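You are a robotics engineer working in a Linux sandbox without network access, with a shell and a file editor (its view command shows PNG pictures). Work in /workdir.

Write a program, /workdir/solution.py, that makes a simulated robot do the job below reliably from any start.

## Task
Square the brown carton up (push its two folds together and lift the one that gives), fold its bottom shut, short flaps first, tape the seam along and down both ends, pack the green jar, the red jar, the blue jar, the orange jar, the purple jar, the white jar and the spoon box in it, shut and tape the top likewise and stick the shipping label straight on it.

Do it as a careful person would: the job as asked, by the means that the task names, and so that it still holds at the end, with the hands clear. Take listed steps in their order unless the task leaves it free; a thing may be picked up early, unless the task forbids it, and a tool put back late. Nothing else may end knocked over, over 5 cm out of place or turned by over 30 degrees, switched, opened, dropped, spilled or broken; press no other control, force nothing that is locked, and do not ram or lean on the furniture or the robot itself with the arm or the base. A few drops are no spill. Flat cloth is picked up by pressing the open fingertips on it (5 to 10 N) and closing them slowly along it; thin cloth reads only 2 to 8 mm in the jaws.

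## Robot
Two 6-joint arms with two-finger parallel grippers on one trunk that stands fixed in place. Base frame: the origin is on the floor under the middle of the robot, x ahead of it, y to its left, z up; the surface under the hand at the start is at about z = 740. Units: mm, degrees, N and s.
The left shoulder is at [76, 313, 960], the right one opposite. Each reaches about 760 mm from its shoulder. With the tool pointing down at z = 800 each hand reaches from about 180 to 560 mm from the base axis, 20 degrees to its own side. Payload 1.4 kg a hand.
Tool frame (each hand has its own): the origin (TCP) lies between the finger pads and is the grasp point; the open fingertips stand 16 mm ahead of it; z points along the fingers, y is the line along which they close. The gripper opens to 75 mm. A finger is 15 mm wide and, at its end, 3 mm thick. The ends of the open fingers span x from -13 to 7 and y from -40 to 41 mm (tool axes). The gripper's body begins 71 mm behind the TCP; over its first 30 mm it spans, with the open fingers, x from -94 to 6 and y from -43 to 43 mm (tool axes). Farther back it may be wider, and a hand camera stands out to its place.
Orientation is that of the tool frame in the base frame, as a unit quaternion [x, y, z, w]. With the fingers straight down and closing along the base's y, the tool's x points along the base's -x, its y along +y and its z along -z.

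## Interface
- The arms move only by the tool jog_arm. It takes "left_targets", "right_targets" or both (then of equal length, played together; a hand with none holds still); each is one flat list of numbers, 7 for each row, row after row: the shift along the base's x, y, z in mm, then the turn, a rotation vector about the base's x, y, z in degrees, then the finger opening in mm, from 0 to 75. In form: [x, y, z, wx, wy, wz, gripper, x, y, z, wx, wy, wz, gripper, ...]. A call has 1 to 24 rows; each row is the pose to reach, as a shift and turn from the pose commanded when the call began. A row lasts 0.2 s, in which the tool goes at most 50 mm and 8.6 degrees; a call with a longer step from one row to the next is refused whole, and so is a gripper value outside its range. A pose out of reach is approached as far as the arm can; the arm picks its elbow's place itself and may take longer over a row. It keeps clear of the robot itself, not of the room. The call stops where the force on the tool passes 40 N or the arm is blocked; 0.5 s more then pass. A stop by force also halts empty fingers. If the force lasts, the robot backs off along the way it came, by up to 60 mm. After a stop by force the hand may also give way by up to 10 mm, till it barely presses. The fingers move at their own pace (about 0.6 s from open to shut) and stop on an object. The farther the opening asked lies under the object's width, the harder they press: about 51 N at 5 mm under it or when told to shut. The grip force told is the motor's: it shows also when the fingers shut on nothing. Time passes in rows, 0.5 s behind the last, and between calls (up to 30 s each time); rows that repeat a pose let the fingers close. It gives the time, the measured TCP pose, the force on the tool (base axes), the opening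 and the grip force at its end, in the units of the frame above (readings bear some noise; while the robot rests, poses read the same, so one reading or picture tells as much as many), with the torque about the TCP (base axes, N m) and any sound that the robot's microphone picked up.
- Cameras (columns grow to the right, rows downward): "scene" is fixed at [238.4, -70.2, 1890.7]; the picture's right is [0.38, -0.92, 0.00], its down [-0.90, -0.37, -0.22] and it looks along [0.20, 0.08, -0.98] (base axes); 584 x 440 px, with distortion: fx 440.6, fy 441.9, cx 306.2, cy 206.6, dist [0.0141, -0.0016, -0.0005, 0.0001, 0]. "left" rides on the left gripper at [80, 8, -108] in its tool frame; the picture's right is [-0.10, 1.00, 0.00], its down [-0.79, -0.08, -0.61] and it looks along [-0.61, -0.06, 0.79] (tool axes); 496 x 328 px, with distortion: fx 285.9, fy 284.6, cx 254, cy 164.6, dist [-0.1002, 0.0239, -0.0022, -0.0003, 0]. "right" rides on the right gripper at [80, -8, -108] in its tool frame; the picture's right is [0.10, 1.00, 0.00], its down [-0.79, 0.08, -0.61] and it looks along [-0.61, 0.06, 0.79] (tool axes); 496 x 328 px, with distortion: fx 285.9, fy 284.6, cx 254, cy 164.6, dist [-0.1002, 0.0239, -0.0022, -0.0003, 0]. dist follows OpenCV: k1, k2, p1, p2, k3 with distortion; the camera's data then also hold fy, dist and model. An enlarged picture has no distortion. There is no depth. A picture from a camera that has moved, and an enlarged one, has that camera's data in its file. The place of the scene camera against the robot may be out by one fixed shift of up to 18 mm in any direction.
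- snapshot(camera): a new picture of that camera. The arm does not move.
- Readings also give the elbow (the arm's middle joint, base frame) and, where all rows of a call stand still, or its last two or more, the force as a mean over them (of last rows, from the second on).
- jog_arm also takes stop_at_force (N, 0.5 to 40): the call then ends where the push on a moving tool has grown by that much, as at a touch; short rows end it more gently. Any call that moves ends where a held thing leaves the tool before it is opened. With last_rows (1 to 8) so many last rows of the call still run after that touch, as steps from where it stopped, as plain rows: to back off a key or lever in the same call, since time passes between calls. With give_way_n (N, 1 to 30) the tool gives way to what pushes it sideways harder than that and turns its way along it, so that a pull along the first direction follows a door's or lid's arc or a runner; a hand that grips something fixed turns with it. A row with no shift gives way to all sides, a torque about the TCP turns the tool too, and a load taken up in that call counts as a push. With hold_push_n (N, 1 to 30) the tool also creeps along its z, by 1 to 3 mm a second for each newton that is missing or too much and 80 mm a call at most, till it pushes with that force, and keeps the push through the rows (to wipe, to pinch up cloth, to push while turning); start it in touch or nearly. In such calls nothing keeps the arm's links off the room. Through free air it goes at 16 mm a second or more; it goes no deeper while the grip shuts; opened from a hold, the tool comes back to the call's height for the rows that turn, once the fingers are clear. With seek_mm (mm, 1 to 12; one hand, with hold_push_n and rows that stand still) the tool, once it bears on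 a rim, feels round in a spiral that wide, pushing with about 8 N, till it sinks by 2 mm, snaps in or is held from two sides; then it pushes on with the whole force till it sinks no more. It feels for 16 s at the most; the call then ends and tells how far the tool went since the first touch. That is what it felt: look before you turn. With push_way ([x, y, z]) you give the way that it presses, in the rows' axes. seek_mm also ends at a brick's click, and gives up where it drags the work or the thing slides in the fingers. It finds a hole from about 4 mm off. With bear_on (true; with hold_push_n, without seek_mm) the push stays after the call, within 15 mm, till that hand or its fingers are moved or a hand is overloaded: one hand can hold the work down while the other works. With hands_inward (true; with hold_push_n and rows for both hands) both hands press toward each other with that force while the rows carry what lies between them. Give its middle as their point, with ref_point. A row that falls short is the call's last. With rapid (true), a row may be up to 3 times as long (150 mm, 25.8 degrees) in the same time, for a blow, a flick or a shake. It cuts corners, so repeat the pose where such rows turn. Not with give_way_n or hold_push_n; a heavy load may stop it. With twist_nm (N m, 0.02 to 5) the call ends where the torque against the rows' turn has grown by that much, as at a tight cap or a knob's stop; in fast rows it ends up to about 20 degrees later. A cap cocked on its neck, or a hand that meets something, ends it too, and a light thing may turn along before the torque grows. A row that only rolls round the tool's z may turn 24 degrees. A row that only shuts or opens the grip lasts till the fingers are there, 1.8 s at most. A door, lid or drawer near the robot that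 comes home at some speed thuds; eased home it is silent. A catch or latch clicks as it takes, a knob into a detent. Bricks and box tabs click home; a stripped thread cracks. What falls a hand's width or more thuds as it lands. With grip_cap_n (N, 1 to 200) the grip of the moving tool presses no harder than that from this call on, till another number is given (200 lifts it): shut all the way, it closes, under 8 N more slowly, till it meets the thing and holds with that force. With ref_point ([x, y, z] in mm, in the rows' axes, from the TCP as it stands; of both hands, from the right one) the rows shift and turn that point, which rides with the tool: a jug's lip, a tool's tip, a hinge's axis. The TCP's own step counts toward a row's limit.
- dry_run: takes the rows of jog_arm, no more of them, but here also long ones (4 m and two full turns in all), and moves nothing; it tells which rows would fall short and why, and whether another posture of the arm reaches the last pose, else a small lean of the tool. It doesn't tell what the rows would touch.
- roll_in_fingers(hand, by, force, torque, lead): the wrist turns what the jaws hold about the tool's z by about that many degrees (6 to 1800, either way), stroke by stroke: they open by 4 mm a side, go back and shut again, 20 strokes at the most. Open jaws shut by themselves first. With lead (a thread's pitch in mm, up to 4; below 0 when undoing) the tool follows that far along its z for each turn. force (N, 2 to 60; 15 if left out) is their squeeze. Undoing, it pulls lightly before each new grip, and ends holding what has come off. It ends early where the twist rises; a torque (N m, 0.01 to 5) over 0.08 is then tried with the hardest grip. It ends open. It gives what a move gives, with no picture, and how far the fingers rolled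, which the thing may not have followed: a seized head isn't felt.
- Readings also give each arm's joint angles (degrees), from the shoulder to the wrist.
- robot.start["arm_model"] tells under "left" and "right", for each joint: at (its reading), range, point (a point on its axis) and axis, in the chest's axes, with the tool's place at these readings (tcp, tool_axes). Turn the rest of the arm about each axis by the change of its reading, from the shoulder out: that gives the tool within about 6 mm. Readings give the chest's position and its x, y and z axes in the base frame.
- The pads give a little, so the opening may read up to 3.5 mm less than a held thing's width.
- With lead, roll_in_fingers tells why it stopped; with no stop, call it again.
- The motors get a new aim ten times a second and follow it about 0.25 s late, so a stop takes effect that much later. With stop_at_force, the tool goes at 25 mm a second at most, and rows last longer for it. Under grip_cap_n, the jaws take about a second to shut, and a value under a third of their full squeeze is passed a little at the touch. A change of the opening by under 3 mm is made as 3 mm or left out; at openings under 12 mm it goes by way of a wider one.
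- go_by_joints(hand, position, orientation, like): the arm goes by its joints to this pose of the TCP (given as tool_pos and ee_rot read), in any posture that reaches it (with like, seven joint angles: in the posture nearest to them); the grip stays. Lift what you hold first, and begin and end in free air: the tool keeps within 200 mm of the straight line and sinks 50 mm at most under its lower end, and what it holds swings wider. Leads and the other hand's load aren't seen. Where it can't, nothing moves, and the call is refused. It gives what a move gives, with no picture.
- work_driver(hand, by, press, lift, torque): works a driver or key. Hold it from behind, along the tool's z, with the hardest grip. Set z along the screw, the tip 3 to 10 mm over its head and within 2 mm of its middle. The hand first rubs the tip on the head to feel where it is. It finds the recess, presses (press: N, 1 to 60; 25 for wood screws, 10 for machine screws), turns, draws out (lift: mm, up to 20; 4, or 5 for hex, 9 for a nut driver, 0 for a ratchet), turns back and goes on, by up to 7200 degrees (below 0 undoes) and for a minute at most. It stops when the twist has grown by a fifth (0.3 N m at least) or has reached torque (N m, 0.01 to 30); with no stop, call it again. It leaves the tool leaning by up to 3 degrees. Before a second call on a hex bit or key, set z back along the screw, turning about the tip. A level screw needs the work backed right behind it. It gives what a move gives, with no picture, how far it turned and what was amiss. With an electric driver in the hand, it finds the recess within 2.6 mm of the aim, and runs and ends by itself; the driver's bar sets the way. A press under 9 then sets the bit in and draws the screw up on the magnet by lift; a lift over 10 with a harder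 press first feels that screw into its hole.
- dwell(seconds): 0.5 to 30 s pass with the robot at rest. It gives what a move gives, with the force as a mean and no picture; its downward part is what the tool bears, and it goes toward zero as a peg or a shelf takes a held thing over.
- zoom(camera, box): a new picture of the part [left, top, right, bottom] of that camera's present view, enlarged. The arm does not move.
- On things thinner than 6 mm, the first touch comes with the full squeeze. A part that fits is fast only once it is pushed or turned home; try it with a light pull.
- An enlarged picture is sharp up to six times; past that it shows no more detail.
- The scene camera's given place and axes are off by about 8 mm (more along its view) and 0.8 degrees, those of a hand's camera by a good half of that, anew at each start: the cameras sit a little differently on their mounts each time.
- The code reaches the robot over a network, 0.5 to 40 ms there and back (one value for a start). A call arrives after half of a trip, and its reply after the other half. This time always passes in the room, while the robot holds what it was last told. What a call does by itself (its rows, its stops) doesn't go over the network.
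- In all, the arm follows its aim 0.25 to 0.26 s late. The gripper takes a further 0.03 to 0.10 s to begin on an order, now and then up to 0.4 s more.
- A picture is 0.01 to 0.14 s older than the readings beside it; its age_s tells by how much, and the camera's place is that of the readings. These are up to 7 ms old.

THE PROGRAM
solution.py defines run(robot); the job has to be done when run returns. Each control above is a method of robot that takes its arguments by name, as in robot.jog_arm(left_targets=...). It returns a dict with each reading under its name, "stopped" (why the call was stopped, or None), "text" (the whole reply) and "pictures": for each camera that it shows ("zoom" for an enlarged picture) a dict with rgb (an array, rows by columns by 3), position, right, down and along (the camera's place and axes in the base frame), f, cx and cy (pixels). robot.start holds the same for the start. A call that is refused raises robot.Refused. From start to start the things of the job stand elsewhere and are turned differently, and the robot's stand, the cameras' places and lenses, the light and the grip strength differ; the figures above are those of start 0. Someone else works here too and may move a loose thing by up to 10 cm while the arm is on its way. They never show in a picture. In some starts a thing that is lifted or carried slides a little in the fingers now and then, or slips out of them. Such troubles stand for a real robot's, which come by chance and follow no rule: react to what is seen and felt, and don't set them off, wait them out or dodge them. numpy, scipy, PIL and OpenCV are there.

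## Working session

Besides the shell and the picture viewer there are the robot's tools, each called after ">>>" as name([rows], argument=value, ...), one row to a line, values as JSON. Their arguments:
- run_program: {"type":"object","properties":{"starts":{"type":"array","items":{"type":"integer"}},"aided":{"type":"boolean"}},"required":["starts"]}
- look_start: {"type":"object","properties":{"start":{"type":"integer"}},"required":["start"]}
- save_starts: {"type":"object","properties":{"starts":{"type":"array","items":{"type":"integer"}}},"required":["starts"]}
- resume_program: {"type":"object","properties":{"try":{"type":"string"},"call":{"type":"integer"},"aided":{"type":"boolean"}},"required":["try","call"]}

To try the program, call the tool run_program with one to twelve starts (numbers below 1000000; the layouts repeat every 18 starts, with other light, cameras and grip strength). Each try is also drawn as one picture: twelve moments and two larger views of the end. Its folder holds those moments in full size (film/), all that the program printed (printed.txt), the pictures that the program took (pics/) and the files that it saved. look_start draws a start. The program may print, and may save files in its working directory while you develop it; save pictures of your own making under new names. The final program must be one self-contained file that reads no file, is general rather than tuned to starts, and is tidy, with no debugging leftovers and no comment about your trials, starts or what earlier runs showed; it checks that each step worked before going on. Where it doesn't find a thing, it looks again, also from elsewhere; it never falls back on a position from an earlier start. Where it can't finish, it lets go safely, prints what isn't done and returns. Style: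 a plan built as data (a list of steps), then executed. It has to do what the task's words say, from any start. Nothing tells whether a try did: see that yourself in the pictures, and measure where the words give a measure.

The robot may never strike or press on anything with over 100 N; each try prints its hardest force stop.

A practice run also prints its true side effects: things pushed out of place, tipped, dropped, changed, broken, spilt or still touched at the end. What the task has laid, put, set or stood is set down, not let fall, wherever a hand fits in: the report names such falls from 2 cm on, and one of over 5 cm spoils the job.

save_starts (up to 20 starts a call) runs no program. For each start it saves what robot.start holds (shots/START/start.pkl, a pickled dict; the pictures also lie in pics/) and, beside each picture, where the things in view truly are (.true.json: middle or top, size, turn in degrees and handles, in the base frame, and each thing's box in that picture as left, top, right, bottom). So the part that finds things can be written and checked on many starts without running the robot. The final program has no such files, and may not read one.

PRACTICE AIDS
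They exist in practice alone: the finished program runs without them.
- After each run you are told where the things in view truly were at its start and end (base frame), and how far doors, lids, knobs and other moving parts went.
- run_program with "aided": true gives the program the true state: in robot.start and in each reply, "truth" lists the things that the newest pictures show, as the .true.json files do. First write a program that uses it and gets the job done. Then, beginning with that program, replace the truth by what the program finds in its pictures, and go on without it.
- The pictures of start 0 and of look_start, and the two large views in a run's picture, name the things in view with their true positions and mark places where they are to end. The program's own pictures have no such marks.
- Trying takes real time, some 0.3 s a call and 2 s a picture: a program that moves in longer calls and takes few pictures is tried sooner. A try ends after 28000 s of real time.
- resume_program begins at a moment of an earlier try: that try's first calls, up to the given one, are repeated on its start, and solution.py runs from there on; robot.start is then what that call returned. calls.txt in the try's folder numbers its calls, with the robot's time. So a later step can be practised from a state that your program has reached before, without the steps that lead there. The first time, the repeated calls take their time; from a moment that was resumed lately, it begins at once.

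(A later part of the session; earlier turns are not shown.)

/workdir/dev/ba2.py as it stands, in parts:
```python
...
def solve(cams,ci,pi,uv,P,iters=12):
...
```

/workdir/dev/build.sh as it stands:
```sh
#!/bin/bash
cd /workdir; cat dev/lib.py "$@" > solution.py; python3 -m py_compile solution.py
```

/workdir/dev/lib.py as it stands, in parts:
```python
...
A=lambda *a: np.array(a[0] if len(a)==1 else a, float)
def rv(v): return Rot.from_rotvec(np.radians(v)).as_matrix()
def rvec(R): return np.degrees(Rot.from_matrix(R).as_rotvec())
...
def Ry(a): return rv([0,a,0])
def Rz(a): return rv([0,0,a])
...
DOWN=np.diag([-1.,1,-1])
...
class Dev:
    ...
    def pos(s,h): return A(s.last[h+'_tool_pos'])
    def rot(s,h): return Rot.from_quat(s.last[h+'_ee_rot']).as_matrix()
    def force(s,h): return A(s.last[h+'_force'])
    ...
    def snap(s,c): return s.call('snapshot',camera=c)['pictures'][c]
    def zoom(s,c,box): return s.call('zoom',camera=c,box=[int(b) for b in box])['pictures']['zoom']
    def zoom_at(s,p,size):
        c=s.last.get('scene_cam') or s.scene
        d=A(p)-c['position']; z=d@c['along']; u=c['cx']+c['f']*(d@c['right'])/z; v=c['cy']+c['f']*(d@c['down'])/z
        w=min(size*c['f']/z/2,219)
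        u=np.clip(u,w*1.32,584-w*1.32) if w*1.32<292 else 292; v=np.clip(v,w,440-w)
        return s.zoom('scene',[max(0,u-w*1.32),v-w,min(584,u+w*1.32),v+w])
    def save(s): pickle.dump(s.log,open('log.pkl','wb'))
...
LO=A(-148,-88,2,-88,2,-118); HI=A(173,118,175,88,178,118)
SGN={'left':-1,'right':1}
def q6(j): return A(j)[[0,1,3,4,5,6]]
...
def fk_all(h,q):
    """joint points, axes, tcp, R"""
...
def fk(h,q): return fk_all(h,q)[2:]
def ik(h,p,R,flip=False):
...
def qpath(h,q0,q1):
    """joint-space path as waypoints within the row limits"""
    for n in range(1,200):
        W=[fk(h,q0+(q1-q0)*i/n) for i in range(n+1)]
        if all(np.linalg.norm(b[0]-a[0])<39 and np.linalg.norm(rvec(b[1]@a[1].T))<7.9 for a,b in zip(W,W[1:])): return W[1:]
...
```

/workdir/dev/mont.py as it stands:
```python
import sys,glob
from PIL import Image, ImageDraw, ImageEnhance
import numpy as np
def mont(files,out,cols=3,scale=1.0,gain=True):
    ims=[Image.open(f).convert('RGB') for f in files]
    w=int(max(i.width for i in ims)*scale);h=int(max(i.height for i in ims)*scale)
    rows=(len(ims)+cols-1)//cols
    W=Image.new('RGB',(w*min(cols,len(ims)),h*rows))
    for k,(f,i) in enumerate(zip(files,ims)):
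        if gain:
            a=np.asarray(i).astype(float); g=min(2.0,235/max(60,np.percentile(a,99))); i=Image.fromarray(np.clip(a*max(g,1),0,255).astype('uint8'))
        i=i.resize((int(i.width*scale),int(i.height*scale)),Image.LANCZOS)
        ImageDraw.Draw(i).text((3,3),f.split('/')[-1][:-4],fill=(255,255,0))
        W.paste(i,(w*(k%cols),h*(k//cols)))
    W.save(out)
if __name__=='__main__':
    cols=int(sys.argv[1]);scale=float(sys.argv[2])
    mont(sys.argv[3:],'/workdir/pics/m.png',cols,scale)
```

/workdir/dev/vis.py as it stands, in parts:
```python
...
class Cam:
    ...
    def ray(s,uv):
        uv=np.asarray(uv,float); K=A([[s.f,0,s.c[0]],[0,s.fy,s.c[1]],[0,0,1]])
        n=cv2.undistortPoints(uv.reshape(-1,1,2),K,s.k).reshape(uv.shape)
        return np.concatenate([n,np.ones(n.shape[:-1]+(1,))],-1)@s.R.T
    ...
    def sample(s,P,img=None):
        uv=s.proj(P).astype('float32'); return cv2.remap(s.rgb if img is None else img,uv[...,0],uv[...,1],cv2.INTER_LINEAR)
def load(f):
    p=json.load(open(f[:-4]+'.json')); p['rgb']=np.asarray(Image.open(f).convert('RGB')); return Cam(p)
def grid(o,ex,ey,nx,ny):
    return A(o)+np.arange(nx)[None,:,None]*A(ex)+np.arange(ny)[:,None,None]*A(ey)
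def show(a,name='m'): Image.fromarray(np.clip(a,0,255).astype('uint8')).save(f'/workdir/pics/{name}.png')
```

```bash
cd /workdir; cat > dev/fit1.py <<'EOF'
from vis import *
np.set_printoptions(precision=2)
def grav(h,q):
    P,X,p,R=fk_all(h,q)
    ms=[(1,1.47,(P[1]+P[2])/2),(2,.98,(P[2]+P[3])/2),(3,.47,(P[3]+P[4])/2),(4,.4,P[4]+R[:,2]*20),(5,.7,P[4]+R[:,2]*80+R[:,0]*5)]
    return A([sum(m*9.81e-3*np.cross(c-P[j],[0,0,-1])@X[j] for k,m,c in ms if k>=j) for j in range(6)])
def fit(R,use):
    D=pickle.load(open(R+'/tracks.pkl','rb')); L=pickle.load(open(R+'/log.pkl','rb')); cams=[load(f) for f in D['F']]
    Q=A([q6(e[h+'_joint angles']) for e,h in zip(D['E'],D['H'])]); H=D['H']
    Q=A([ik(h,A(e[h+'_tool_pos']),Rot.from_quat(e[h+'_ee_rot']).as_matrix()) for e,h in zip(D['E'],H)])*.5+Q*.5
    G=A([grav(h,q) for h,q in zip(H,Q)]); prev=Q.copy()
    for i in range(len(Q)): prev[i]=Q[i-1] if i and H[i-1]==H[i] else Q[i]
    S=np.sign(Q-prev)
    mount={}
    for h in set(H):
        m=[(fk(h,q),c) for k,q,c in zip(H,Q,cams) if k==h]
        mount[h]=(np.mean([R_.T@(c.t-p) for (p,R_),c in m],0),Rot.from_matrix([R_.T@c.R for (p,R_),c in m]).mean().as_matrix())
    good=np.array([min((D['pl'][D['pi']][D['ci']==i]==k).sum() for k in(0,1))>=15 for i in range(len(Q))])
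    pri=dict(off=[3]*6,cam=[5]*3+[.6]*3,comp=[1]*6,sgn=[1]*6,back=[1]*6,gain=[2]*6,base=[3]*3+[1]*3,sin=[1]*12)
    sig=A([20]*3+[3]*3+[.05]+[s for k in use for s in pri[k]]*2); N=(len(sig)-7)//2
    def res(x,full=False):
        out=[]
        for i,(h,q) in enumerate(zip(H,Q)):
            y=x[7:7+N] if h=='right' else x[7+N:]; p={}; a=0
            for k in use: p[k]=y[a:a+len(pri[k])]; a+=len(pri[k])
            qq=q+p['off']+p.get('comp',0)*G[i]+p.get('sgn',0)*np.tanh(G[i]/.1)+p.get('back',0)*S[i]+p.get('gain',0)*(q-A(30,20,90,50,90,0))/100
            if 'sin' in p: qq=qq+p['sin'][:6]*np.sin(np.radians(q))+p['sin'][6:]*np.cos(np.radians(q))
            t,Rt=fk(h,qq)
            if 'base' in p: b=A(60,-300*SGN[h],920); t=b+p['base'][:3]+rv(p['base'][3:])@(t-b); Rt=rv(p['base'][3:])@Rt
            tc=t+Rt@(mount[h][0]+p['cam'][:3]); Rc=Rt@rv(p['cam'][3:])@mount[h][1]
            c0=A(400,0,750); tm=c0+x[:3]+(1+x[6])*rv(x[3:6])@(D['t'][i]-c0); Rm=rv(x[3:6])@D['R'][i]
            out.append(np.r_[tm-tc,rvec(Rm@Rc.T)])
        out=A(out)
        if full: return out
        return np.r_[(out*A(1,1,1,6,6,6)*np.where(good,1.5,.5)[:,None]).ravel(),x/sig]
    x=least_squares(res,np.zeros(len(sig)),x_scale=sig).x; r=res(x,True)[good]
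    print(R[-6:],use,'rms',np.sqrt((r**2).mean(0)),'gauge',x[:7])
    return x,N,pri,use
if __name__=='__main__':
  for R in['runs/005_start5','runs/005_start6']:
    for use in(['off','cam'],['off','cam','comp'],['off','cam','sgn'],['off','cam','back'],['off','cam','gain'],['off','cam','base'],['off','cam','comp','sgn','back','gain','base']):
        x,N,pri,use=fit(R,use)
        if len(use)!=3 or 'comp' in use:
          for y in(x[7:7+N],x[7+N:]):
            a=0
            for k in use: print('    ',k,y[a:a+len(pri[k])],end=''); a+=len(pri[k])
            print()
EOF
time python3 dev/fit1.py
```

```text
start5 ['off', 'cam'] rms [0.74 0.67 1.13 0.17 0.13 0.15] gauge [ 5.33 16.02 -0.95  1.28 -0.66  1.27  0.  ]
     off [ 1.03 -0.14 -0.13 -2.93 -2.07 -1.89]     cam [ 3.31  0.68  1.8  -0.22  0.1  -0.1 ]
     off [-1.48 -0.03  0.89  0.29  0.68 -0.62]     cam [-6.18  0.83 -1.52  0.3  -0.11 -0.01]
start5 ['off', 'cam', 'comp'] rms [0.77 0.63 0.73 0.1  0.09 0.12] gauge [ 2.39 15.1  -4.49  1.22 -0.15  1.21  0.  ]
     off [ 0.96 -0.47 -0.04 -3.03 -2.22 -1.89]     cam [ 3.57  0.33  1.78 -0.2   0.19 -0.09]     comp [-0.    0.06  0.04  0.6   1.25  1.4 ]
     off [-1.44 -0.11  0.84  0.02  0.38 -0.41]     cam [-5.91  0.94 -1.22  0.31 -0.05 -0.02]     comp [-0.    0.04  0.04  0.25  0.16  0.8 ]
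start5 ['off', 'cam', 'sgn'] rms [0.73 0.65 0.91 0.1  0.08 0.11] gauge [ 3.18 14.53 -4.08  1.13 -0.26  1.21  0.  ]
start5 ['off', 'cam', 'back'] rms [0.67 0.67 1.02 0.13 0.12 0.12] gauge [ 4.39 15.46 -1.95  1.2  -0.48  1.27 -0.  ]
start5 ['off', 'cam', 'gain'] rms [0.6  0.64 0.81 0.1  0.12 0.11] gauge [ 1.85 13.95 -2.91  1.17 -0.15  1.22 -0.01]
start5 ['off', 'cam', 'base'] rms [0.58 0.58 0.68 0.11 0.12 0.14] gauge [ 4.67 15.69 -3.56  1.28 -0.44  1.36  0.  ]
start5 ['off', 'cam', 'comp', 'sgn', 'back', 'gain', 'base'] rms [0.45 0.53 0.52 0.06 0.06 0.09] gauge [ 2.93 16.28 -7.    1.45  0.03  1.3   0.01]
     off [ 1.03 -0.05 -0.39 -3.22 -2.14 -1.79]     cam [ 4.27  0.69  1.78 -0.2   0.11 -0.1 ]     comp [0.   0.05 0.02 0.44 0.27 0.03]     sgn [-0.   -0.01 -0.04  0.08  0.22  0.23]     back [-0.08 -0.01  0.   -0.01 -0.07 -0.02]     gain [-0.   -0.05  0.28  0.5   0.26 -0.03]     base [-0.58 -2.87  0.32  0.16  0.47  0.11]
     off [-1.22  0.29  0.49  0.36  0.28 -0.12]     cam [-5.27  0.76 -1.38  0.28 -0.01 -0.03]     comp [ 0.    0.13 -0.05  0.4  -0.15  0.04]     sgn [ 0.    0.03  0.05 -0.1   0.08  0.37]     back [-0.07 -0.06  0.03  0.03 -0.05 -0.05]     gain [-0.   -0.69  0.44  0.4  -0.75  0.1 ]     base [ 0.51  2.5  -0.16 -0.17 -0.55  0.14]
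start6 ['off', 'cam'] rms [0.85 0.81 0.7  0.17 0.22 0.17] gauge [ 0.83 -4.62 -3.08 -0.55  0.31 -1.14 -0.  ]
     off [ 0.46  0.71 -0.44  1.74  2.12  0.34]     cam [-4.6   2.09  1.06  0.44 -0.09 -0.04]
     off [ 0.33  0.97 -0.64  1.68  0.59 -3.43]     cam [-1.84  1.36  4.29  0.15 -0.54  0.09]
start6 ['off', 'cam', 'comp'] rms [0.54 0.68 0.69 0.13 0.11 0.17] gauge [-1.89 -3.87 -5.74 -0.48  0.7  -1.12 -0.01]
     off [0.61 0.74 0.24 1.53 1.91 0.53]     cam [-5.11  1.9   2.35  0.37 -0.02 -0.03]     comp [ 0.    0.01 -0.08  0.65  0.68  0.75]
     off [ 0.34  0.71 -1.58  1.54  0.32 -3.32]     cam [-2.09  1.56  5.35  0.09 -0.44  0.08]     comp [-0.    0.04  0.22  0.42  1.27  1.11]
start6 ['off', 'cam', 'sgn'] rms [0.6  0.72 0.64 0.13 0.13 0.16] gauge [-1.57 -4.12 -5.47 -0.54  0.6  -1.07 -0.01]
start6 ['off', 'cam', 'back'] rms [0.7  0.74 0.67 0.13 0.16 0.14] gauge [-0.18 -4.25 -3.37 -0.48  0.47 -1.14 -0.01]
start6 ['off', 'cam', 'gain'] rms [0.62 0.77 0.69 0.14 0.14 0.15] gauge [-2.3  -4.98 -4.59 -0.49  0.81 -1.22 -0.01]
start6 ['off', 'cam', 'base'] rms [0.71 0.78 0.55 0.15 0.17 0.18] gauge [-0.87 -2.68  0.15 -0.27  0.22 -1.07 -0.01]
start6 ['off', 'cam', 'comp', 'sgn', 'back', 'gain', 'base'] rms [0.48 0.58 0.53 0.09 0.09 0.12] gauge [-4.47 -2.41 -2.64 -0.23  0.77 -1.06 -0.01]
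     off [ 0.56  0.2  -0.19  1.57  2.01  0.48]     cam [-5.98  1.85  2.79  0.33 -0.03 -0.03]     comp [-0.    0.06  0.1  -0.2   0.12  0.03]     sgn [ 0.    0.02 -0.02  0.27  0.09  0.32]     back [-0.08 -0.05 -0.   -0.05 -0.04 -0.08]     gain [ 0.26 -0.2  -0.17 -0.52 -0.55 -0.18]     base [ 0.15  3.    0.45  0.46 -0.08  0.06]
     off [ 0.22  0.17 -0.41  1.79  0.36 -3.36]     cam [-2.8   1.52  3.67  0.13 -0.46  0.08]     comp [-0.    0.05  0.11  0.11  0.87 -0.02]     sgn [ 0.    0.02 -0.05  0.09  0.02 -0.24]     back [-0.03 -0.08 -0.07 -0.08 -0.1  -0.07]     gain [-0.35 -0.27 -0.65 -0.63 -0.33 -0.08]     base [-0.05 -2.95 -0.39  0.08 -0.08 -0.02]
real	0m43.530s
user	0m51.188s
sys	0m0.180s
```

```bash
cd /workdir; cat > dev/cal.py <<'EOF'
from vis import *
from fit1 import grav
np.set_printoptions(precision=2)
COMP=A(0,.05,.07,.3,.3,0); PLAY=A(0,0,0,.1,.1,.2)
def true_q(h,q,off):
    g=grav(h,q); return q+off+COMP*g+PLAY*np.tanh(g/.1)
def cam_pose(h,q,mount,y):
    p,R=fk(h,true_q(h,q,y[:6])); return p+R@(mount[0]+y[6:9]),R@rv(y[9:12])@mount[1]
def calibrate(cams,H,Q,ci,pi,uv,P,flat,iters=14):
    n=len(cams); P=P.copy(); nrm=np.zeros_like(uv); mount={}
    for h in set(H):
        m=[(fk(h,q),c) for k,q,c in zip(H,Q,cams) if k==h]
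        mount[h]=(np.mean([R_.T@(c.t-p) for (p,R_),c in m],0),Rot.from_matrix([R_.T@c.R for (p,R_),c in m]).mean().as_matrix())
    for i,c in enumerate(cams):
        if (ci==i).any(): r=c.ray(uv[ci==i])@c.R; nrm[ci==i]=r[:,:2]/r[:,2:]
    f=A([c.f for c in cams])[ci,None]/.4; t=A([c.t for c in cams]); R=A([c.R for c in cams]); Y=np.zeros(24); sy=np.tile([1,1,1,2.5,2.5,2.5,4,4,4,.4,.4,.4],2)
    for it in range(iters):
        d=P[pi]-t[ci]; v=np.einsum('nij,ni->nj',R[ci],d); r=(v[:,:2]/v[:,2:]-nrm)*f
        e=np.linalg.norm(r,axis=1); sc=max(1.2,50*.5**it); w=1/(1+(e/sc)**2)
        Jv=np.zeros((len(ci),2,3)); Jv[:,0,0]=Jv[:,1,1]=f[:,0]/v[:,2]; Jv[:,:,2]=-f*v[:,:2]/v[:,2:]**2
        Jp=np.einsum('nak,njk->naj',Jv,R[ci]); Jc=np.concatenate([-Jp,np.cross(Jp,d[:,None,:])*np.pi/180],2)
        U=np.zeros((n,6,6)); np.add.at(U,ci,np.einsum('n,nai,naj->nij',w,Jc,Jc)); V=np.zeros((len(P),3,3))+1e-6*np.eye(3); np.add.at(V,pi,np.einsum('n,nai,naj->nij',w,Jp,Jp))
        W=np.zeros((len(P),n,6,3)); W[pi,ci]=np.einsum('n,nai,naj->nij',w,Jc,Jp); W=W.reshape(len(P),n*6,3)
        gc=np.zeros((n,6)); np.add.at(gc,ci,np.einsum('n,nai,na->ni',w,Jc,r)); gp=np.zeros((len(P),3)); np.add.at(gp,pi,np.einsum('n,nai,na->ni',w,Jp,r))
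        dz=P[:,2]-752.5; wz=flat/(1+(dz/sc)**2); V[:,2,2]+=wz; gp[:,2]+=wz*dz
        Vi=np.linalg.inv(V); WV=W@Vi; S=np.zeros((6*n+24,)*2); S[:6*n,:6*n]=-np.einsum('pik,pjk->ij',WV,W,optimize=True); g=np.r_[gc.ravel()-np.einsum('pik,pk->i',WV,gp),Y/sy**2]
        S[6*n:,6*n:]+=np.diag(1/sy**2); RR=[]
        for i,(h,q) in enumerate(zip(H,Q)):
            S[6*i:6*i+6,6*i:6*i+6]+=U[i]; a=0 if h=='right' else 12
            def res(y): tc,Rc=cam_pose(h,q,mount[h],y); return np.r_[t[i]-tc,rvec(R[i]@Rc.T)]
            y=Y[a:a+12]; r0=res(y); J=np.zeros((6,6*n+24)); J[:,6*i:6*i+6]=np.eye(6); J[:,6*n+a:6*n+a+12]=A([(res(y+dy*.01)-r0)/.01 for dy in np.eye(12)]).T
            ws=1/A(.6,.6,.6,.12,.12,.12)**2; S+=J.T@(J*ws[:,None]); g+=J.T@(ws*r0); RR.append(r0)
        dx=-np.linalg.solve(S,g); Y+=dx[6*n:]; dx=dx[:6*n]; P-=np.einsum('pij,pj->pi',Vi,gp+np.einsum('pik,i->pk',W,dx))
        dx=dx.reshape(n,6); t+=dx[:,:3]; R=A([rv(a[3:])@b for a,b in zip(dx,R)])
    print('median px',round(float(np.median(e))*.4,2),'rms',np.sqrt((A(RR)**2).mean(0)))
    return Y,t,R,P,mount
if __name__=='__main__':
  ims=[]
  for R,C in[('runs/005_start5',A(473,-120,752.5)),('runs/005_start6',A(373,-70,752.5))]:
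    D=pickle.load(open(R+'/tracks.pkl','rb')); cams=[load(f) for f in D['F']]; H=D['H']
    Q=A([ik(h,A(e[h+'_tool_pos']),Rot.from_quat(e[h+'_ee_rot']).as_matrix())*.5+.5*q6(e[h+'_joint angles']) for e,h in zip(D['E'],H)])
    P0=D['P0']; flat=(D['pl']==0)&(abs(P0[:,0]-C[0])<100)&(abs(P0[:,1]-C[1]+75)<90)
    Y,t,Rs,P,mount=calibrate(cams,H,Q,D['ci'],D['pi'],D['uv'],P0,flat)
    print(Y[:12],Y[12:],mount['right'][0]); pickle.dump(dict(Y=Y,mount=mount),open(R+'/cal.pkl','wb'))
    G=grid(C+[140,210,0],[0,-.5,0],[-.5,0,0],840,560); S=[]
    for c,a,b in zip(cams,t,Rs):
        c.t=a; c.R=b; im=c.sample(G).astype(float); S.append(im/np.median(im[200:360,300:700]))
    im=np.median(S,0)*110
    for y,x0,x1 in[(185,-45.5,45.5),(-185,-45.5,45.5),(181.5,-120.5,-46),(-181.5,46,120.5),(35,-120,-90)]:
        for x in np.arange(x0,x1,3): im[int(round((140-x)*2)),int(round((210-y)*2))]=(255,0,0)
    for x in(120.5,-120.5):
        for y in np.arange(-181,31,3): im[int(round((140-x)*2)),int(round((210-y)*2))]=(255,0,0)
    ims.append(im)
  show(np.hstack(ims))
EOF
time python3 dev/cal.py
```

```text
median px 0.23 rms [0.48 0.47 0.34 0.1  0.08 0.12]
[ 1.03 -0.42 -0.68 -2.73 -2.16 -1.9   3.99  0.73  0.76 -0.17  0.15 -0.07] [-1.59 -0.51  0.33  0.36  0.47 -0.59 -4.92  1.55 -1.84  0.38 -0.11 -0.02] [  79.17   -7.52 -107.8 ]
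median px 0.22 rms [0.44 0.41 0.34 0.1  0.1  0.15]
[ 0.52  0.06 -0.58  1.9   2.06  0.49 -4.38  1.99 -0.08  0.41 -0.09 -0.02] [ 0.52  0.23 -0.93  1.72  0.4  -3.3  -1.9   1.34  4.97  0.11 -0.47  0.05] [  79.63   -7.51 -107.78]
real	0m24.601s
user	0m23.609s
sys	0m4.222s
```

View /workdir/pics/m.png

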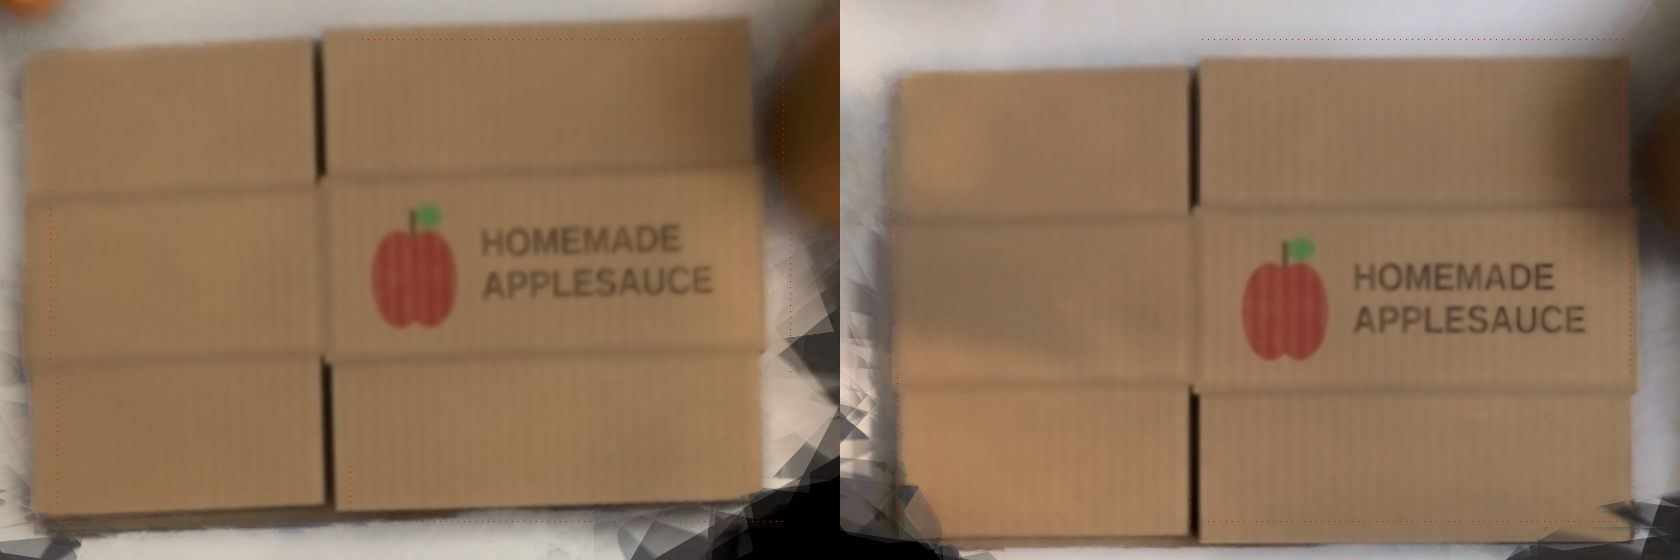

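```bash
cd /workdir; cat > dev/fit2.py <<'EOF'
from cal import *
from scipy.ndimage import map_coordinates, gaussian_filter
def anchor(cams,C):
    G=grid(C+[160,230,0],[0,-.5,0],[-.5,0,0],920,640); S=[]
    for c in cams:
        im=c.sample(G).astype(float); S.append(im/np.median(im[240:400,340:740]))
    im=np.median(S,0).sum(2); g=gaussian_filter(im,1.5)
    # slot centre line at y=35 (dark), far flap edge x=120.5, creases at +-45.5
    xs=np.r_[np.arange(-112,-55,2),np.arange(55,112,2)]; ys=np.arange(-150,25,2.)
    def val(x,P):
        P=P@Rz(x[2])[:2,:2].T+x[:2]; return map_coordinates(g,[(160-P[:,0])*2,(230-P[:,1])*2],order=1)
    sc=lambda x: val(x,np.c_[xs,xs*0+34.5]).mean()-(val(x,np.c_[ys*0+122,ys])-val(x,np.c_[ys*0+119,ys])).mean()+.3*(val(x,np.c_[xs,xs*0+33])+val(x,np.c_[xs,xs*0+36])).mean()
    from scipy.optimize import minimize
    b=min(([a,b,c] for a in range(-15,16,2) for b in range(-18,19,2) for c in(-2,-1,0,1,2)),key=lambda x:sc(A(x)))
    return minimize(sc,b,method='Nelder-Mead').x
for R,C in[('runs/005_start5',A(473,-120,752.5)),('runs/005_start6',A(373,-70,752.5))]:
    D=pickle.load(open(R+'/tracks.pkl','rb')); cams=[load(f) for f in D['F']]; H=D['H']; L=pickle.load(open(R+'/log.pkl','rb'))
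    Q=A([ik(h,A(e[h+'_tool_pos']),Rot.from_quat(e[h+'_ee_rot']).as_matrix())*.5+.5*q6(e[h+'_joint angles']) for e,h in zip(D['E'],H)])
    P0=D['P0']; flat=(D['pl']==0)&(abs(P0[:,0]-C[0])<100)&(abs(P0[:,1]-C[1]+75)<90)
    Y,t,Rs,P,mount=calibrate(cams,H,Q,D['ci'],D['pi'],D['uv'],P0,flat)
    for c,a,b in zip(cams,t,Rs): c.t=a; c.R=b
    x=anchor(cams,C); print('anchor',x)
    t=(t-C-[x[0],x[1],0])@Rz(x[2])+C; Rs=Rz(-x[2])@Rs
    for h in('right','left'):
        I=[i for i in range(len(H)) if H[i]==h]
        def res(y):
            o=[]
            for i in I:
                tc,Rc=cam_pose(h,Q[i],mount[h],y); o.append(np.r_[(tc+y[12:15]-t[i])/.6,rvec(Rc@Rs[i].T)/.12])
            return np.r_[np.ravel(o),y/A([3]*6+[5]*3+[.5]*3+[20]*3)]
        s=least_squares(res,np.zeros(15)); y=s.x; print(h,'off',y[:6],'cam',y[6:12],'base',y[12:],'rms',s.fun.std())
        q=q6(L[0][h+'_joint angles']); e=lambda q:fk(h,true_q(h,q,y[:6]))[0]-fk(h,q)[0]
        print('   tcp error w/o base: start',e(q),'mean',np.mean([e(Q[i]) for i in I],0))
        pickle.dump(dict(y=y,mount=mount[h]),open(R+f'/cal_{h}.pkl','wb'))
EOF
time python3 dev/fit2.py
```

```text
median px 0.23 rms [0.48 0.47 0.34 0.1  0.08 0.12]
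anchor [ 6.44 13.85  1.53]
right off [-0.49 -0.29 -0.56 -2.99 -2.15 -1.87] cam [ 3.92  0.8   1.47 -0.17  0.15 -0.07] base [-12.02  -3.02   1.92] rms 0.6685091770837965
   tcp error w/o base: start [11.73  6.57 -1.05] mean [9.   6.   0.18]
left off [-0.04 -0.45  0.41  0.22  0.48 -0.58] cam [-4.94  1.58 -1.25  0.38 -0.11 -0.02] base [ 4.32 -2.34  1.18] rms 0.7821703600031263
   tcp error w/o base: start [-3.95 -0.55 -1.87] mean [-2.48  4.83 -5.9 ]
median px 0.22 rms [0.44 0.41 0.34 0.1  0.1  0.15]
anchor [-9.  -1.5 -0. ]
right off [ 0.48  0.1  -0.27  1.55  2.06  0.45] cam [-4.39  1.97 -0.01  0.41 -0.09 -0.02] base [9.05 1.85 1.63] rms 0.8046988176008877
   tcp error w/o base: start [-2.51 -7.03 -3.23] mean [-4.74 -5.14 -3.27]
left off [ 0.46  0.09 -0.71  1.65  0.39 -3.35] cam [-1.82  1.39  4.37  0.1  -0.48  0.06] base [ 9.32  0.52 -0.32] rms 0.7689004352259892
   tcp error w/o base: start [-5.18  2.82  0.7 ] mean [-4.28  3.28 -2.1 ]
real	0m39.252s
user	0m37.551s
sys	0m4.973s
```

```bash
cd /workdir
cat >> dev/lib.py <<'EOF'

def grav(h,q):
    P,X,p,R=fk_all(h,q)
    ms=[(1,1.47,(P[1]+P[2])/2),(2,.98,(P[2]+P[3])/2),(3,.47,(P[3]+P[4])/2),(4,.4,P[4]+R[:,2]*20),(5,.7,P[4]+R[:,2]*80+R[:,0]*5)]
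    return A([sum(m*9.81e-3*(( c-P[j])[0]*X[j][1]-(c-P[j])[1]*X[j][0]) for k,m,c in ms if k>=j) for j in range(6)])
COMP=A(0,.05,.07,.3,.3,0); PLAY=A(0,0,0,.1,.1,.2)
def flex(h,q): g=grav(h,q); return COMP*g+PLAY*np.tanh(g/.1)
CAL6={'right':A(.48,.1,-.27,1.55,2.06,.45,-4.39,1.97,-.01,.41,-.09,-.02,9.05,1.85,1.63),'left':A(.46,.09,-.71,1.65,.39,-3.35,-1.82,1.39,4.37,.1,-.48,.06,9.32,.52,-.32)}
CAL5={'right':A(-.49,-.29,-.56,-2.99,-2.15,-1.87,3.92,.8,1.47,-.17,.15,-.07,-12.02,-3.02,1.92),'left':A(-.04,-.45,.41,.22,.48,-.58,-4.94,1.58,-1.25,.38,-.11,-.02,4.32,-2.34,1.18)}
class TDev(Dev):
    """works in true coordinates; s.aim is the true pose aimed at, s.cmd the pose commanded"""
    def __init__(s,robot,cal,state=None):
        s.cal=cal; Dev.__init__(s,robot)
        s.aim={h:[*s.true(h),s.cmd[h][2]] for h in s.cmd}
        if state: s.cmd,s.aim,s.n,s.scene,s.truth=state
        else: s.scene={k:v for k,v in robot.start['pictures']['scene'].items() if k!='rgb'}
    def note(s,kind,r,**kw):
        Dev.note(s,kind,r,**kw)
        if hasattr(s,'aim'): s.log[-1]['state']=pickle.loads(pickle.dumps((s.cmd,s.aim,s.n,s.scene,s.truth))); s.log[-1]['cal']=s.cal
    def to_true(s,h,p,R):
        q=ik(h,p,R); p,R=fk(h,q+s.cal[h][:6]+flex(h,q)); return p+s.cal[h][12:15],R
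    def to_read(s,h,p,R):
        q=ik(h,p-s.cal[h][12:15],R); assert q[0]<900,('far',h,p); q=q-s.cal[h][:6]; q=q-flex(h,q)
        assert (q>LO).all() and (q<HI).all(),('limit',h,p,q)
        return fk(h,q)
    def true(s,h): return s.to_true(h,s.pos(h),s.rot(h))
    def mv(s,left=None,right=None,v=35,w=7,hold=0,joint=False,**kw):
        way={h:([x] if isinstance(x,tuple) else x) for h,x in(('left',left),('right',right)) if x is not None}
        n=len(next(iter(way.values()))); rows={h:[] for h in way}; cur={h:list(s.aim[h]) for h in way}
        for i in range(n):
            nx={h:[cur[h][k] if way[h][i][k] is None else (A(way[h][i][k]) if k<2 else way[h][i][k]) for k in range(3)] for h in way}
            m=max(1,*[int(np.ceil(max(np.linalg.norm(nx[h][0]-cur[h][0])/v,np.linalg.norm(rvec(nx[h][1]@cur[h][1].T))/w)-1e-6)) for h in way])
            if joint: m=max(m,*[len(qpath(h,ik(h,*cur[h][:2]),ik(h,*nx[h][:2]))) for h in way])
            for h in way:
                d=rvec(nx[h][1]@cur[h][1].T); qa,qb=ik(h,*cur[h][:2]),ik(h,*nx[h][:2])
                for j in range(1,m+1): rows[h].append([*(fk(h,qa+(qb-qa)*j/m) if joint else (cur[h][0]+(nx[h][0]-cur[h][0])*j/m,rv(d*j/m)@cur[h][1])),nx[h][2]])
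            cur=nx
        for h in way: rows[h]+=[rows[h][-1]]*hold
        read={h:[[*s.to_read(h,p,R),g] for p,R,g in rows[h]] for h in way}
        for a in range(0,len(next(iter(rows.values()))),24):
            args={h+'_targets':[float(x) for p,R,g in read[h][a:a+24] for x in(*(p-s.cmd[h][0]),*rvec(R@s.cmd[h][1].T),g)] for h in way}
            r=s.r.jog_arm(**args,**kw); s.n+=1; s.last.update(r)
            extra=[l for l in r['text'].split('\n') if not any(l.startswith(k) for k in('t:','left_','right_','chest','left joints','right joints'))]
            short=r['stopped'] or any('reach' in l or 'short' in l for l in extra)
            for h in way:
                s.cmd[h]=list(read[h][a:a+24][-1]); s.aim[h]=list(rows[h][a:a+24][-1])
                if short: s.cmd[h][:2]=[s.pos(h),s.rot(h)]; s.aim[h][:2]=s.true(h)
            s.note('jog',r)
            if extra or r['stopped']: print(f'[{s.n}]',r['stopped'],'|',extra)
            if short: return r
        return r
    def st(s,tag='',hs=('left','right')):
        o=f'[{s.n}] t={s.last["t"]:.0f} {tag}'
        for h in hs:
            p,R=s.true(h); o+=f' |{h[0].upper()} p{p} e{p-s.aim[h][0]} er{rvec(R@s.aim[h][1].T)} F{s.force(h)} w{s.last[h+"_width"]}'
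        print(o)
    def tr(s,*keys):
        for n,t in s.truth.items():
            if any(k in n for k in keys): print('   ',n.replace('brown carton ',''),{k:v for k,v in t.items() if k in('centre','yaw','tilt','now','axis','foot_top_z','handles') and not(k=='handles' and 'carton' in n)})
    def ang(s):
        print('   ',' '.join(f"{''.join(w[0] for w in n.split()[2:])}={t['now']:.0f}" for n,t in sorted(s.truth.items(),key=lambda x:x[0][::-1]) if 'now' in t and 'carton' in n),[(t['centre'],t['yaw'],t['tilt']) for n,t in s.truth.items() if n=='brown carton'])
def resume(robot,run,call,cal=CAL6):
    import glob
    for e in pickle.load(open(f'/workdir/runs/{run}/log.pkl','rb')):
        if e['n']==call and 'state' in e: return TDev(robot,cal,e['state'])
EOF
cat > dev/e3.py <<'EOF'
def run(robot):
    d=TDev(robot,CAL6)
    try:
        d.mv(left=([300,300,1000],DOWN,75),right=([420,-375,900],DOWN,75),joint=True)
        for p,R in[([500,-385,860],DOWN),([540,-385,840],DOWN)]:
            d.mv(right=(p,R,75)); d.snap('right'); d.zoom('right',[130,0,370,160])
        d.tr('gun')
        d.zoom_at([540,-380,770],120)
        g=d.truth['red tape gun']; Rg=Rz(g['yaw']); H=A(g['handles'][0])+Rg@A(30,0,0)
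        d.mv(right=(H+[0,0,90],Rg@DOWN,60)); d.snap('right')
        d.mv(right=(H+[0,0,-6],Rg@DOWN,60),v=20,hold=1); d.st('at handle',['right']); d.snap('right'); d.zoom_at(H,250)
        d.mv(right=(None,None,0),hold=4); d.st('grip',['right'])
        d.mv(right=(H+[0,0,80],None,0),v=12,hold=2); d.st('lift',['right']); d.zoom_at(H+[100,0,80],300); d.snap('right'); d.tr('gun')
        d.mv(right=(H+[0,60,230],None,0),v=25)
        d.mv(right=([430,-200,1030],Rz(15)@Ry(-90)@DOWN,0),joint=True,w=5,hold=2); d.st('upright',['right']); d.zoom_at([430,-200,1100],350); d.snap('right'); d.tr('gun')
    finally: d.save()
EOF
dev/build.sh dev/e3.py
```

```text
(no output)
```

>>> run_program(starts=[6], aided=true)

```text
start 6: the program ran to its end; ended at 19 s after 21 calls; force stops 0; side effects: tape gun is still touched; picture: runs/006_start6/film.png
truly, at the start (base frame, mm): brown carton middle [373.0, 5.0, 742.0], turned -90.0 degrees; green jar middle [244.0, 161.0, 768.0], turned 162.0 degrees; brown carton inside top [333.0, 5.0, 818.0], turned -90.0 degrees; red jar middle [242.0, 236.0, 768.0], turned 97.0 degrees; blue jar middle [449.0, 180.0, 768.0], turned 134.0 degrees; orange jar middle [317.0, 239.0, 768.0], turned -89.0 degrees; purple jar middle [575.0, 93.0, 768.0], turned -171.0 degrees; white jar middle [446.0, 279.0, 768.0], turned -28.0 degrees; spoon box middle [600.0, 204.0, 756.0], turned 100.0 degrees; shipping label middle [483.0, -465.0, 815.0], turned -90.0 degrees; brown carton front bottom flap middle [289.0, 5.0, 742.0], turned to 0.0 degrees (shut 90.0, open 0.0); brown carton left bottom flap middle [293.0, 40.0, 748.0], turned to 0.0 degrees (shut 90.0, open 0.0); brown carton back bottom flap middle [289.0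, -145.0, 751.0], turned to 0.0 degrees (shut 90.0, open 0.0); brown carton left wall middle [373.0, 40.0, 748.0], turned to 2.0 degrees (shut 90.0, open 0.0); brown carton back wall middle [373.0, -145.0, 751.0], turned to 178.0 degrees (shut 90.0, open 0.0); brown carton right bottom flap middle [293.0, -180.0, 744.0], turned to -0.0 degrees (shut 90.0, open 0.0)
truly, at the end (base frame, mm): brown carton middle [373.0, 5.0, 742.0], turned -90.0 degrees; green jar middle [244.0, 161.0, 768.0], turned 162.0 degrees; brown carton inside top [333.0, 5.0, 818.0], turned -90.0 degrees; blue jar middle [449.0, 180.0, 768.0], turned 134.0 degrees; orange jar middle [317.0, 239.0, 768.0], turned -89.0 degrees; purple jar middle [575.0, 93.0, 768.0], turned -171.0 degrees; white jar middle [446.0, 279.0, 768.0], turned -28.0 degrees; spoon box middle [600.0, 204.0, 756.0], turned 100.0 degrees; shipping label middle [483.0, -465.0, 815.0], turned -90.0 degrees; red tape gun middle [417.0, -184.0, 1075.0], turned 23.0 degrees; brown carton back top flap middle [457.0, -145.0, 751.0], turned to 0.0 degrees (shut 90.0, open 0.0); brown carton right top flap middle [453.0, -180.0, 744.0], turned to -0.0 degrees (shut 90.0, open 0.0); brown carton back wall middle [373.0, -145.0, 751.0], turned to 178.0 degrees (shut 90.0, open 0.0); brown carton right wall middle [373.0, -180.0, 744.0], turned to 2.0 degrees (shut 90.0, open 0.0); brown carton right bottom flap middle [293.0, -180.0, 744.0], turned to -0.0 degrees (shut 90.0, open 0.0); brown carton back bottom flap middle [289.0, -145.0, 751.0], turned to 0.0 degrees (shut 90.0, open 0.0)
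truly, parts that move: brown carton front bottom flap turns from 90 (shut) to 0 (open) degrees: 0 at the start, 0 to 0 on the way, 0 at the end; brown carton left bottom flap turns from 90 (shut) to 0 (open) degrees: 0 at the start, 0 to 0 on the way, 0 at the end; brown carton back bottom flap turns from 90 (shut) to 0 (open) degrees: 0 at the start, 0 to 0 on the way, 0 at the end; brown carton left wall turns from 90 (shut) to 0 (open) degrees: 2 at the start, 2 to 2 on the way, 2 at the end; brown carton back wall turns from 90 (shut) to 0 (open) degrees: 178 at the start, 178 to 178 on the way, 178 at the end; brown carton right bottom flap turns from 90 (shut) to 0 (open) degrees: -0 at the start, -0 to -0 on the way, -0 at the end; brown carton right wall turns from 90 (shut) to 0 (open) degrees: 2 at the start, 2 to 2 on the way, 2 at the end; brown carton back top flap turns from 90 (shut) to 0 (open) degrees: 0 at the start, 0 to 0 on the way, 0 at the end
    red tape gun {'centre': [406.0, -331.0, 769.0], 'yaw': 2.0, 'tilt': 0, 'foot_top_z': [740.0, 798.0], 'handles': [[314.0, -352.0, 769.0]]}
[11] t=8 at handle |R p[ 342.7 -350.7  763. ] e[-1.3  0.2 -0. ] er[-0.2  0.1 -0.3] F[-0.5  0.   0.1] w59.9
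[14] t=10 grip |R p[ 342.4 -350.8  762.6] e[-1.6  0.1 -0.4] er[-0.2  0.2 -0.3] F[0.4 0.4 1.5] w21.9
[15] t=13 lift |R p[ 338.9 -350.2  846.7] e[-5.1  0.7 -2.3] er[-0.1  1.3 -0.4] F[ 0.5  0.5 -4.6] w21.9
    red tape gun {'centre': [402.0, -330.0, 851.0], 'yaw': 2.0, 'tilt': 1, 'foot_top_z': [818.0, 884.0], 'handles': [[309.0, -350.0, 853.0]]}
[19] t=19 upright |R p[ 425.4 -201.4 1009.2] e[ -4.6  -1.4 -20.8] er[-1.7  4.5 -0.2] F[-0.1  0.4 -2.5] w21.9
    red tape gun {'centre': [417.0, -184.0, 1075.0], 'yaw': 23.0, 'tilt': 85, 'foot_top_z': [919.0, 1231.0], 'handles': [[414.0, -204.0, 982.0]]}
```

```bash
cd /workdir; cat > dev/last.sh <<'EOF'
#!/bin/bash
# last.sh cols scale sedrange [run]
cd /workdir; R=${4:-$(ls -d runs/* | tail -1)}; python3 dev/mont.py $1 $2 $(ls $R/pics/*.png | grep -v '/000_' | sed -n "$3")
EOF
chmod +x dev/last.sh; dev/last.sh 4 0.8 '1,12p'
```

```text
(no output)
```

View /workdir/pics/m.png

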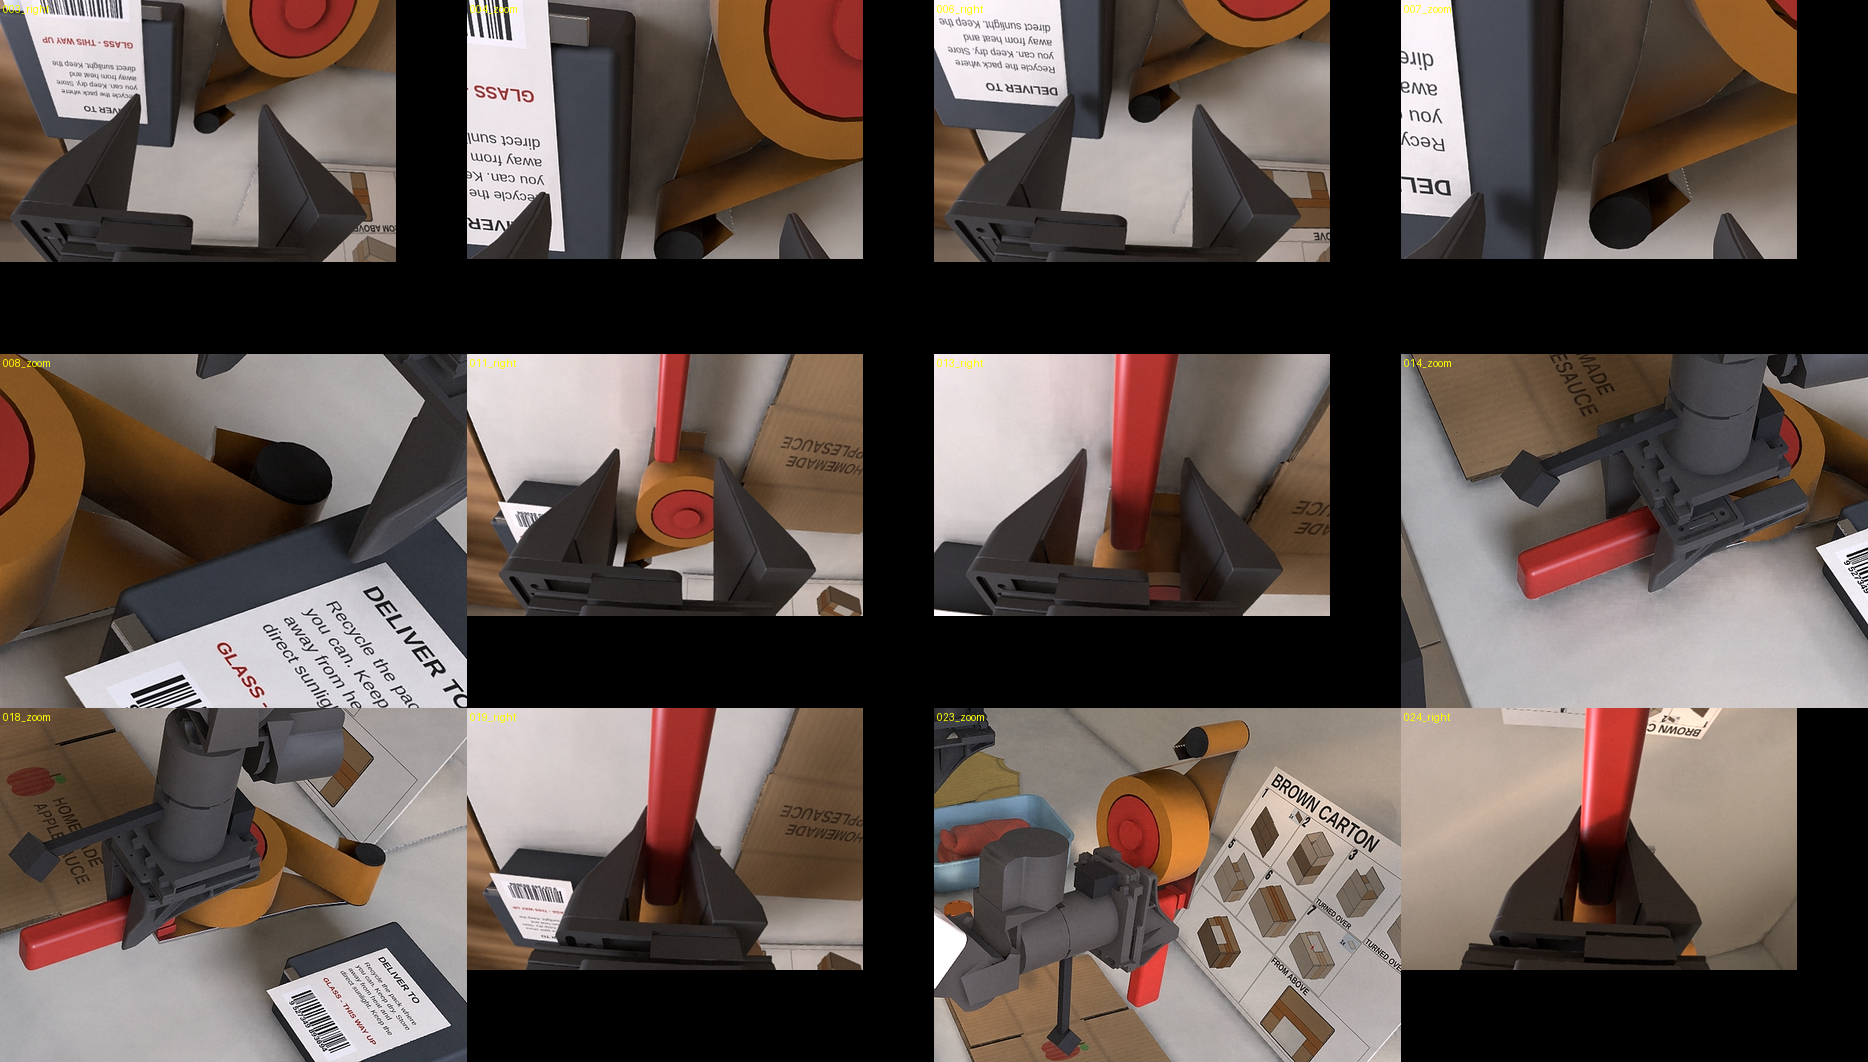

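```bash
cd /workdir; cat >> dev/vis.py <<'EOF'
def pics(run):
    """all pictures of a run with corrected hand-camera poses"""
    R='/workdir/runs/'+run; L=pickle.load(open(R+'/log.pkl','rb')); out={}
    E=[e for e in L if e['cams'] and e['kind']!='start']; F=[f for f in sorted(glob.glob(R+'/pics/*.png')) if '/000_' not in f][-len(E):]
    for e,f in zip(E,F):
        c=load(f); c.e=e; c.name=f.split('/')[-1][:3]
        for h in('left','right'):
            p=A(e[h+'_tool_pos']); Rr=Rot.from_quat(e[h+'_ee_rot']).as_matrix()
            if np.linalg.norm(c.t-p)<150:
                y=e['cal'][h]; q=ik(h,p,Rr); pt,Rt=fk(h,q+y[:6]+flex(h,q)); pt=pt+y[12:15]
                c.t=pt+Rt@(Rr.T@(c.t-p)+y[6:9]); c.R=Rt@rv(y[9:12])@Rr.T@c.R; c.hand=h
        out[int(c.name)]=c
    return out
def ruler(a,step,major=5):
    a=a.copy()
    for k,y in enumerate(np.arange(0,a.shape[1],step)):
        for j,x in enumerate(np.arange(0,a.shape[0],step)):
            r=1+(k%major==0 and j%major==0); a[max(0,int(x)-r+1):int(x)+r,max(0,int(y)-r+1):int(y)+r]=(0,255,255)
    return a
EOF
cat > dev/t4.py <<'EOF'
from vis import *
C=pics('006_start6'); Rg=Rz(2); O=A(314,-352,0)
def view(c,x0,y0,z,s,nx,ny): return ruler(c.sample(grid(O+Rg@A(x0,y0,z),Rg@A(s,0,0),Rg@A(0,-s,0),nx,ny))*1.6,10/s)
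a=np.hstack([view(C[k],200,50,z,.2,500,500) for k,z in((7,793),(6,793),(7,742))])
b=view(C[11],-100,100,793,.25,1500,640); m=C[3].sample(grid(O+Rg@A(-100,100,793),Rg@A(.25,0,0),Rg@A(0,-.25,0),1500,640)).sum(2)>0
b[m]=view(C[3],-100,100,793,.25,1500,640)[m]
show(np.vstack([a,b]))
EOF
python3 dev/t4.py
```

```text
(no output)
```

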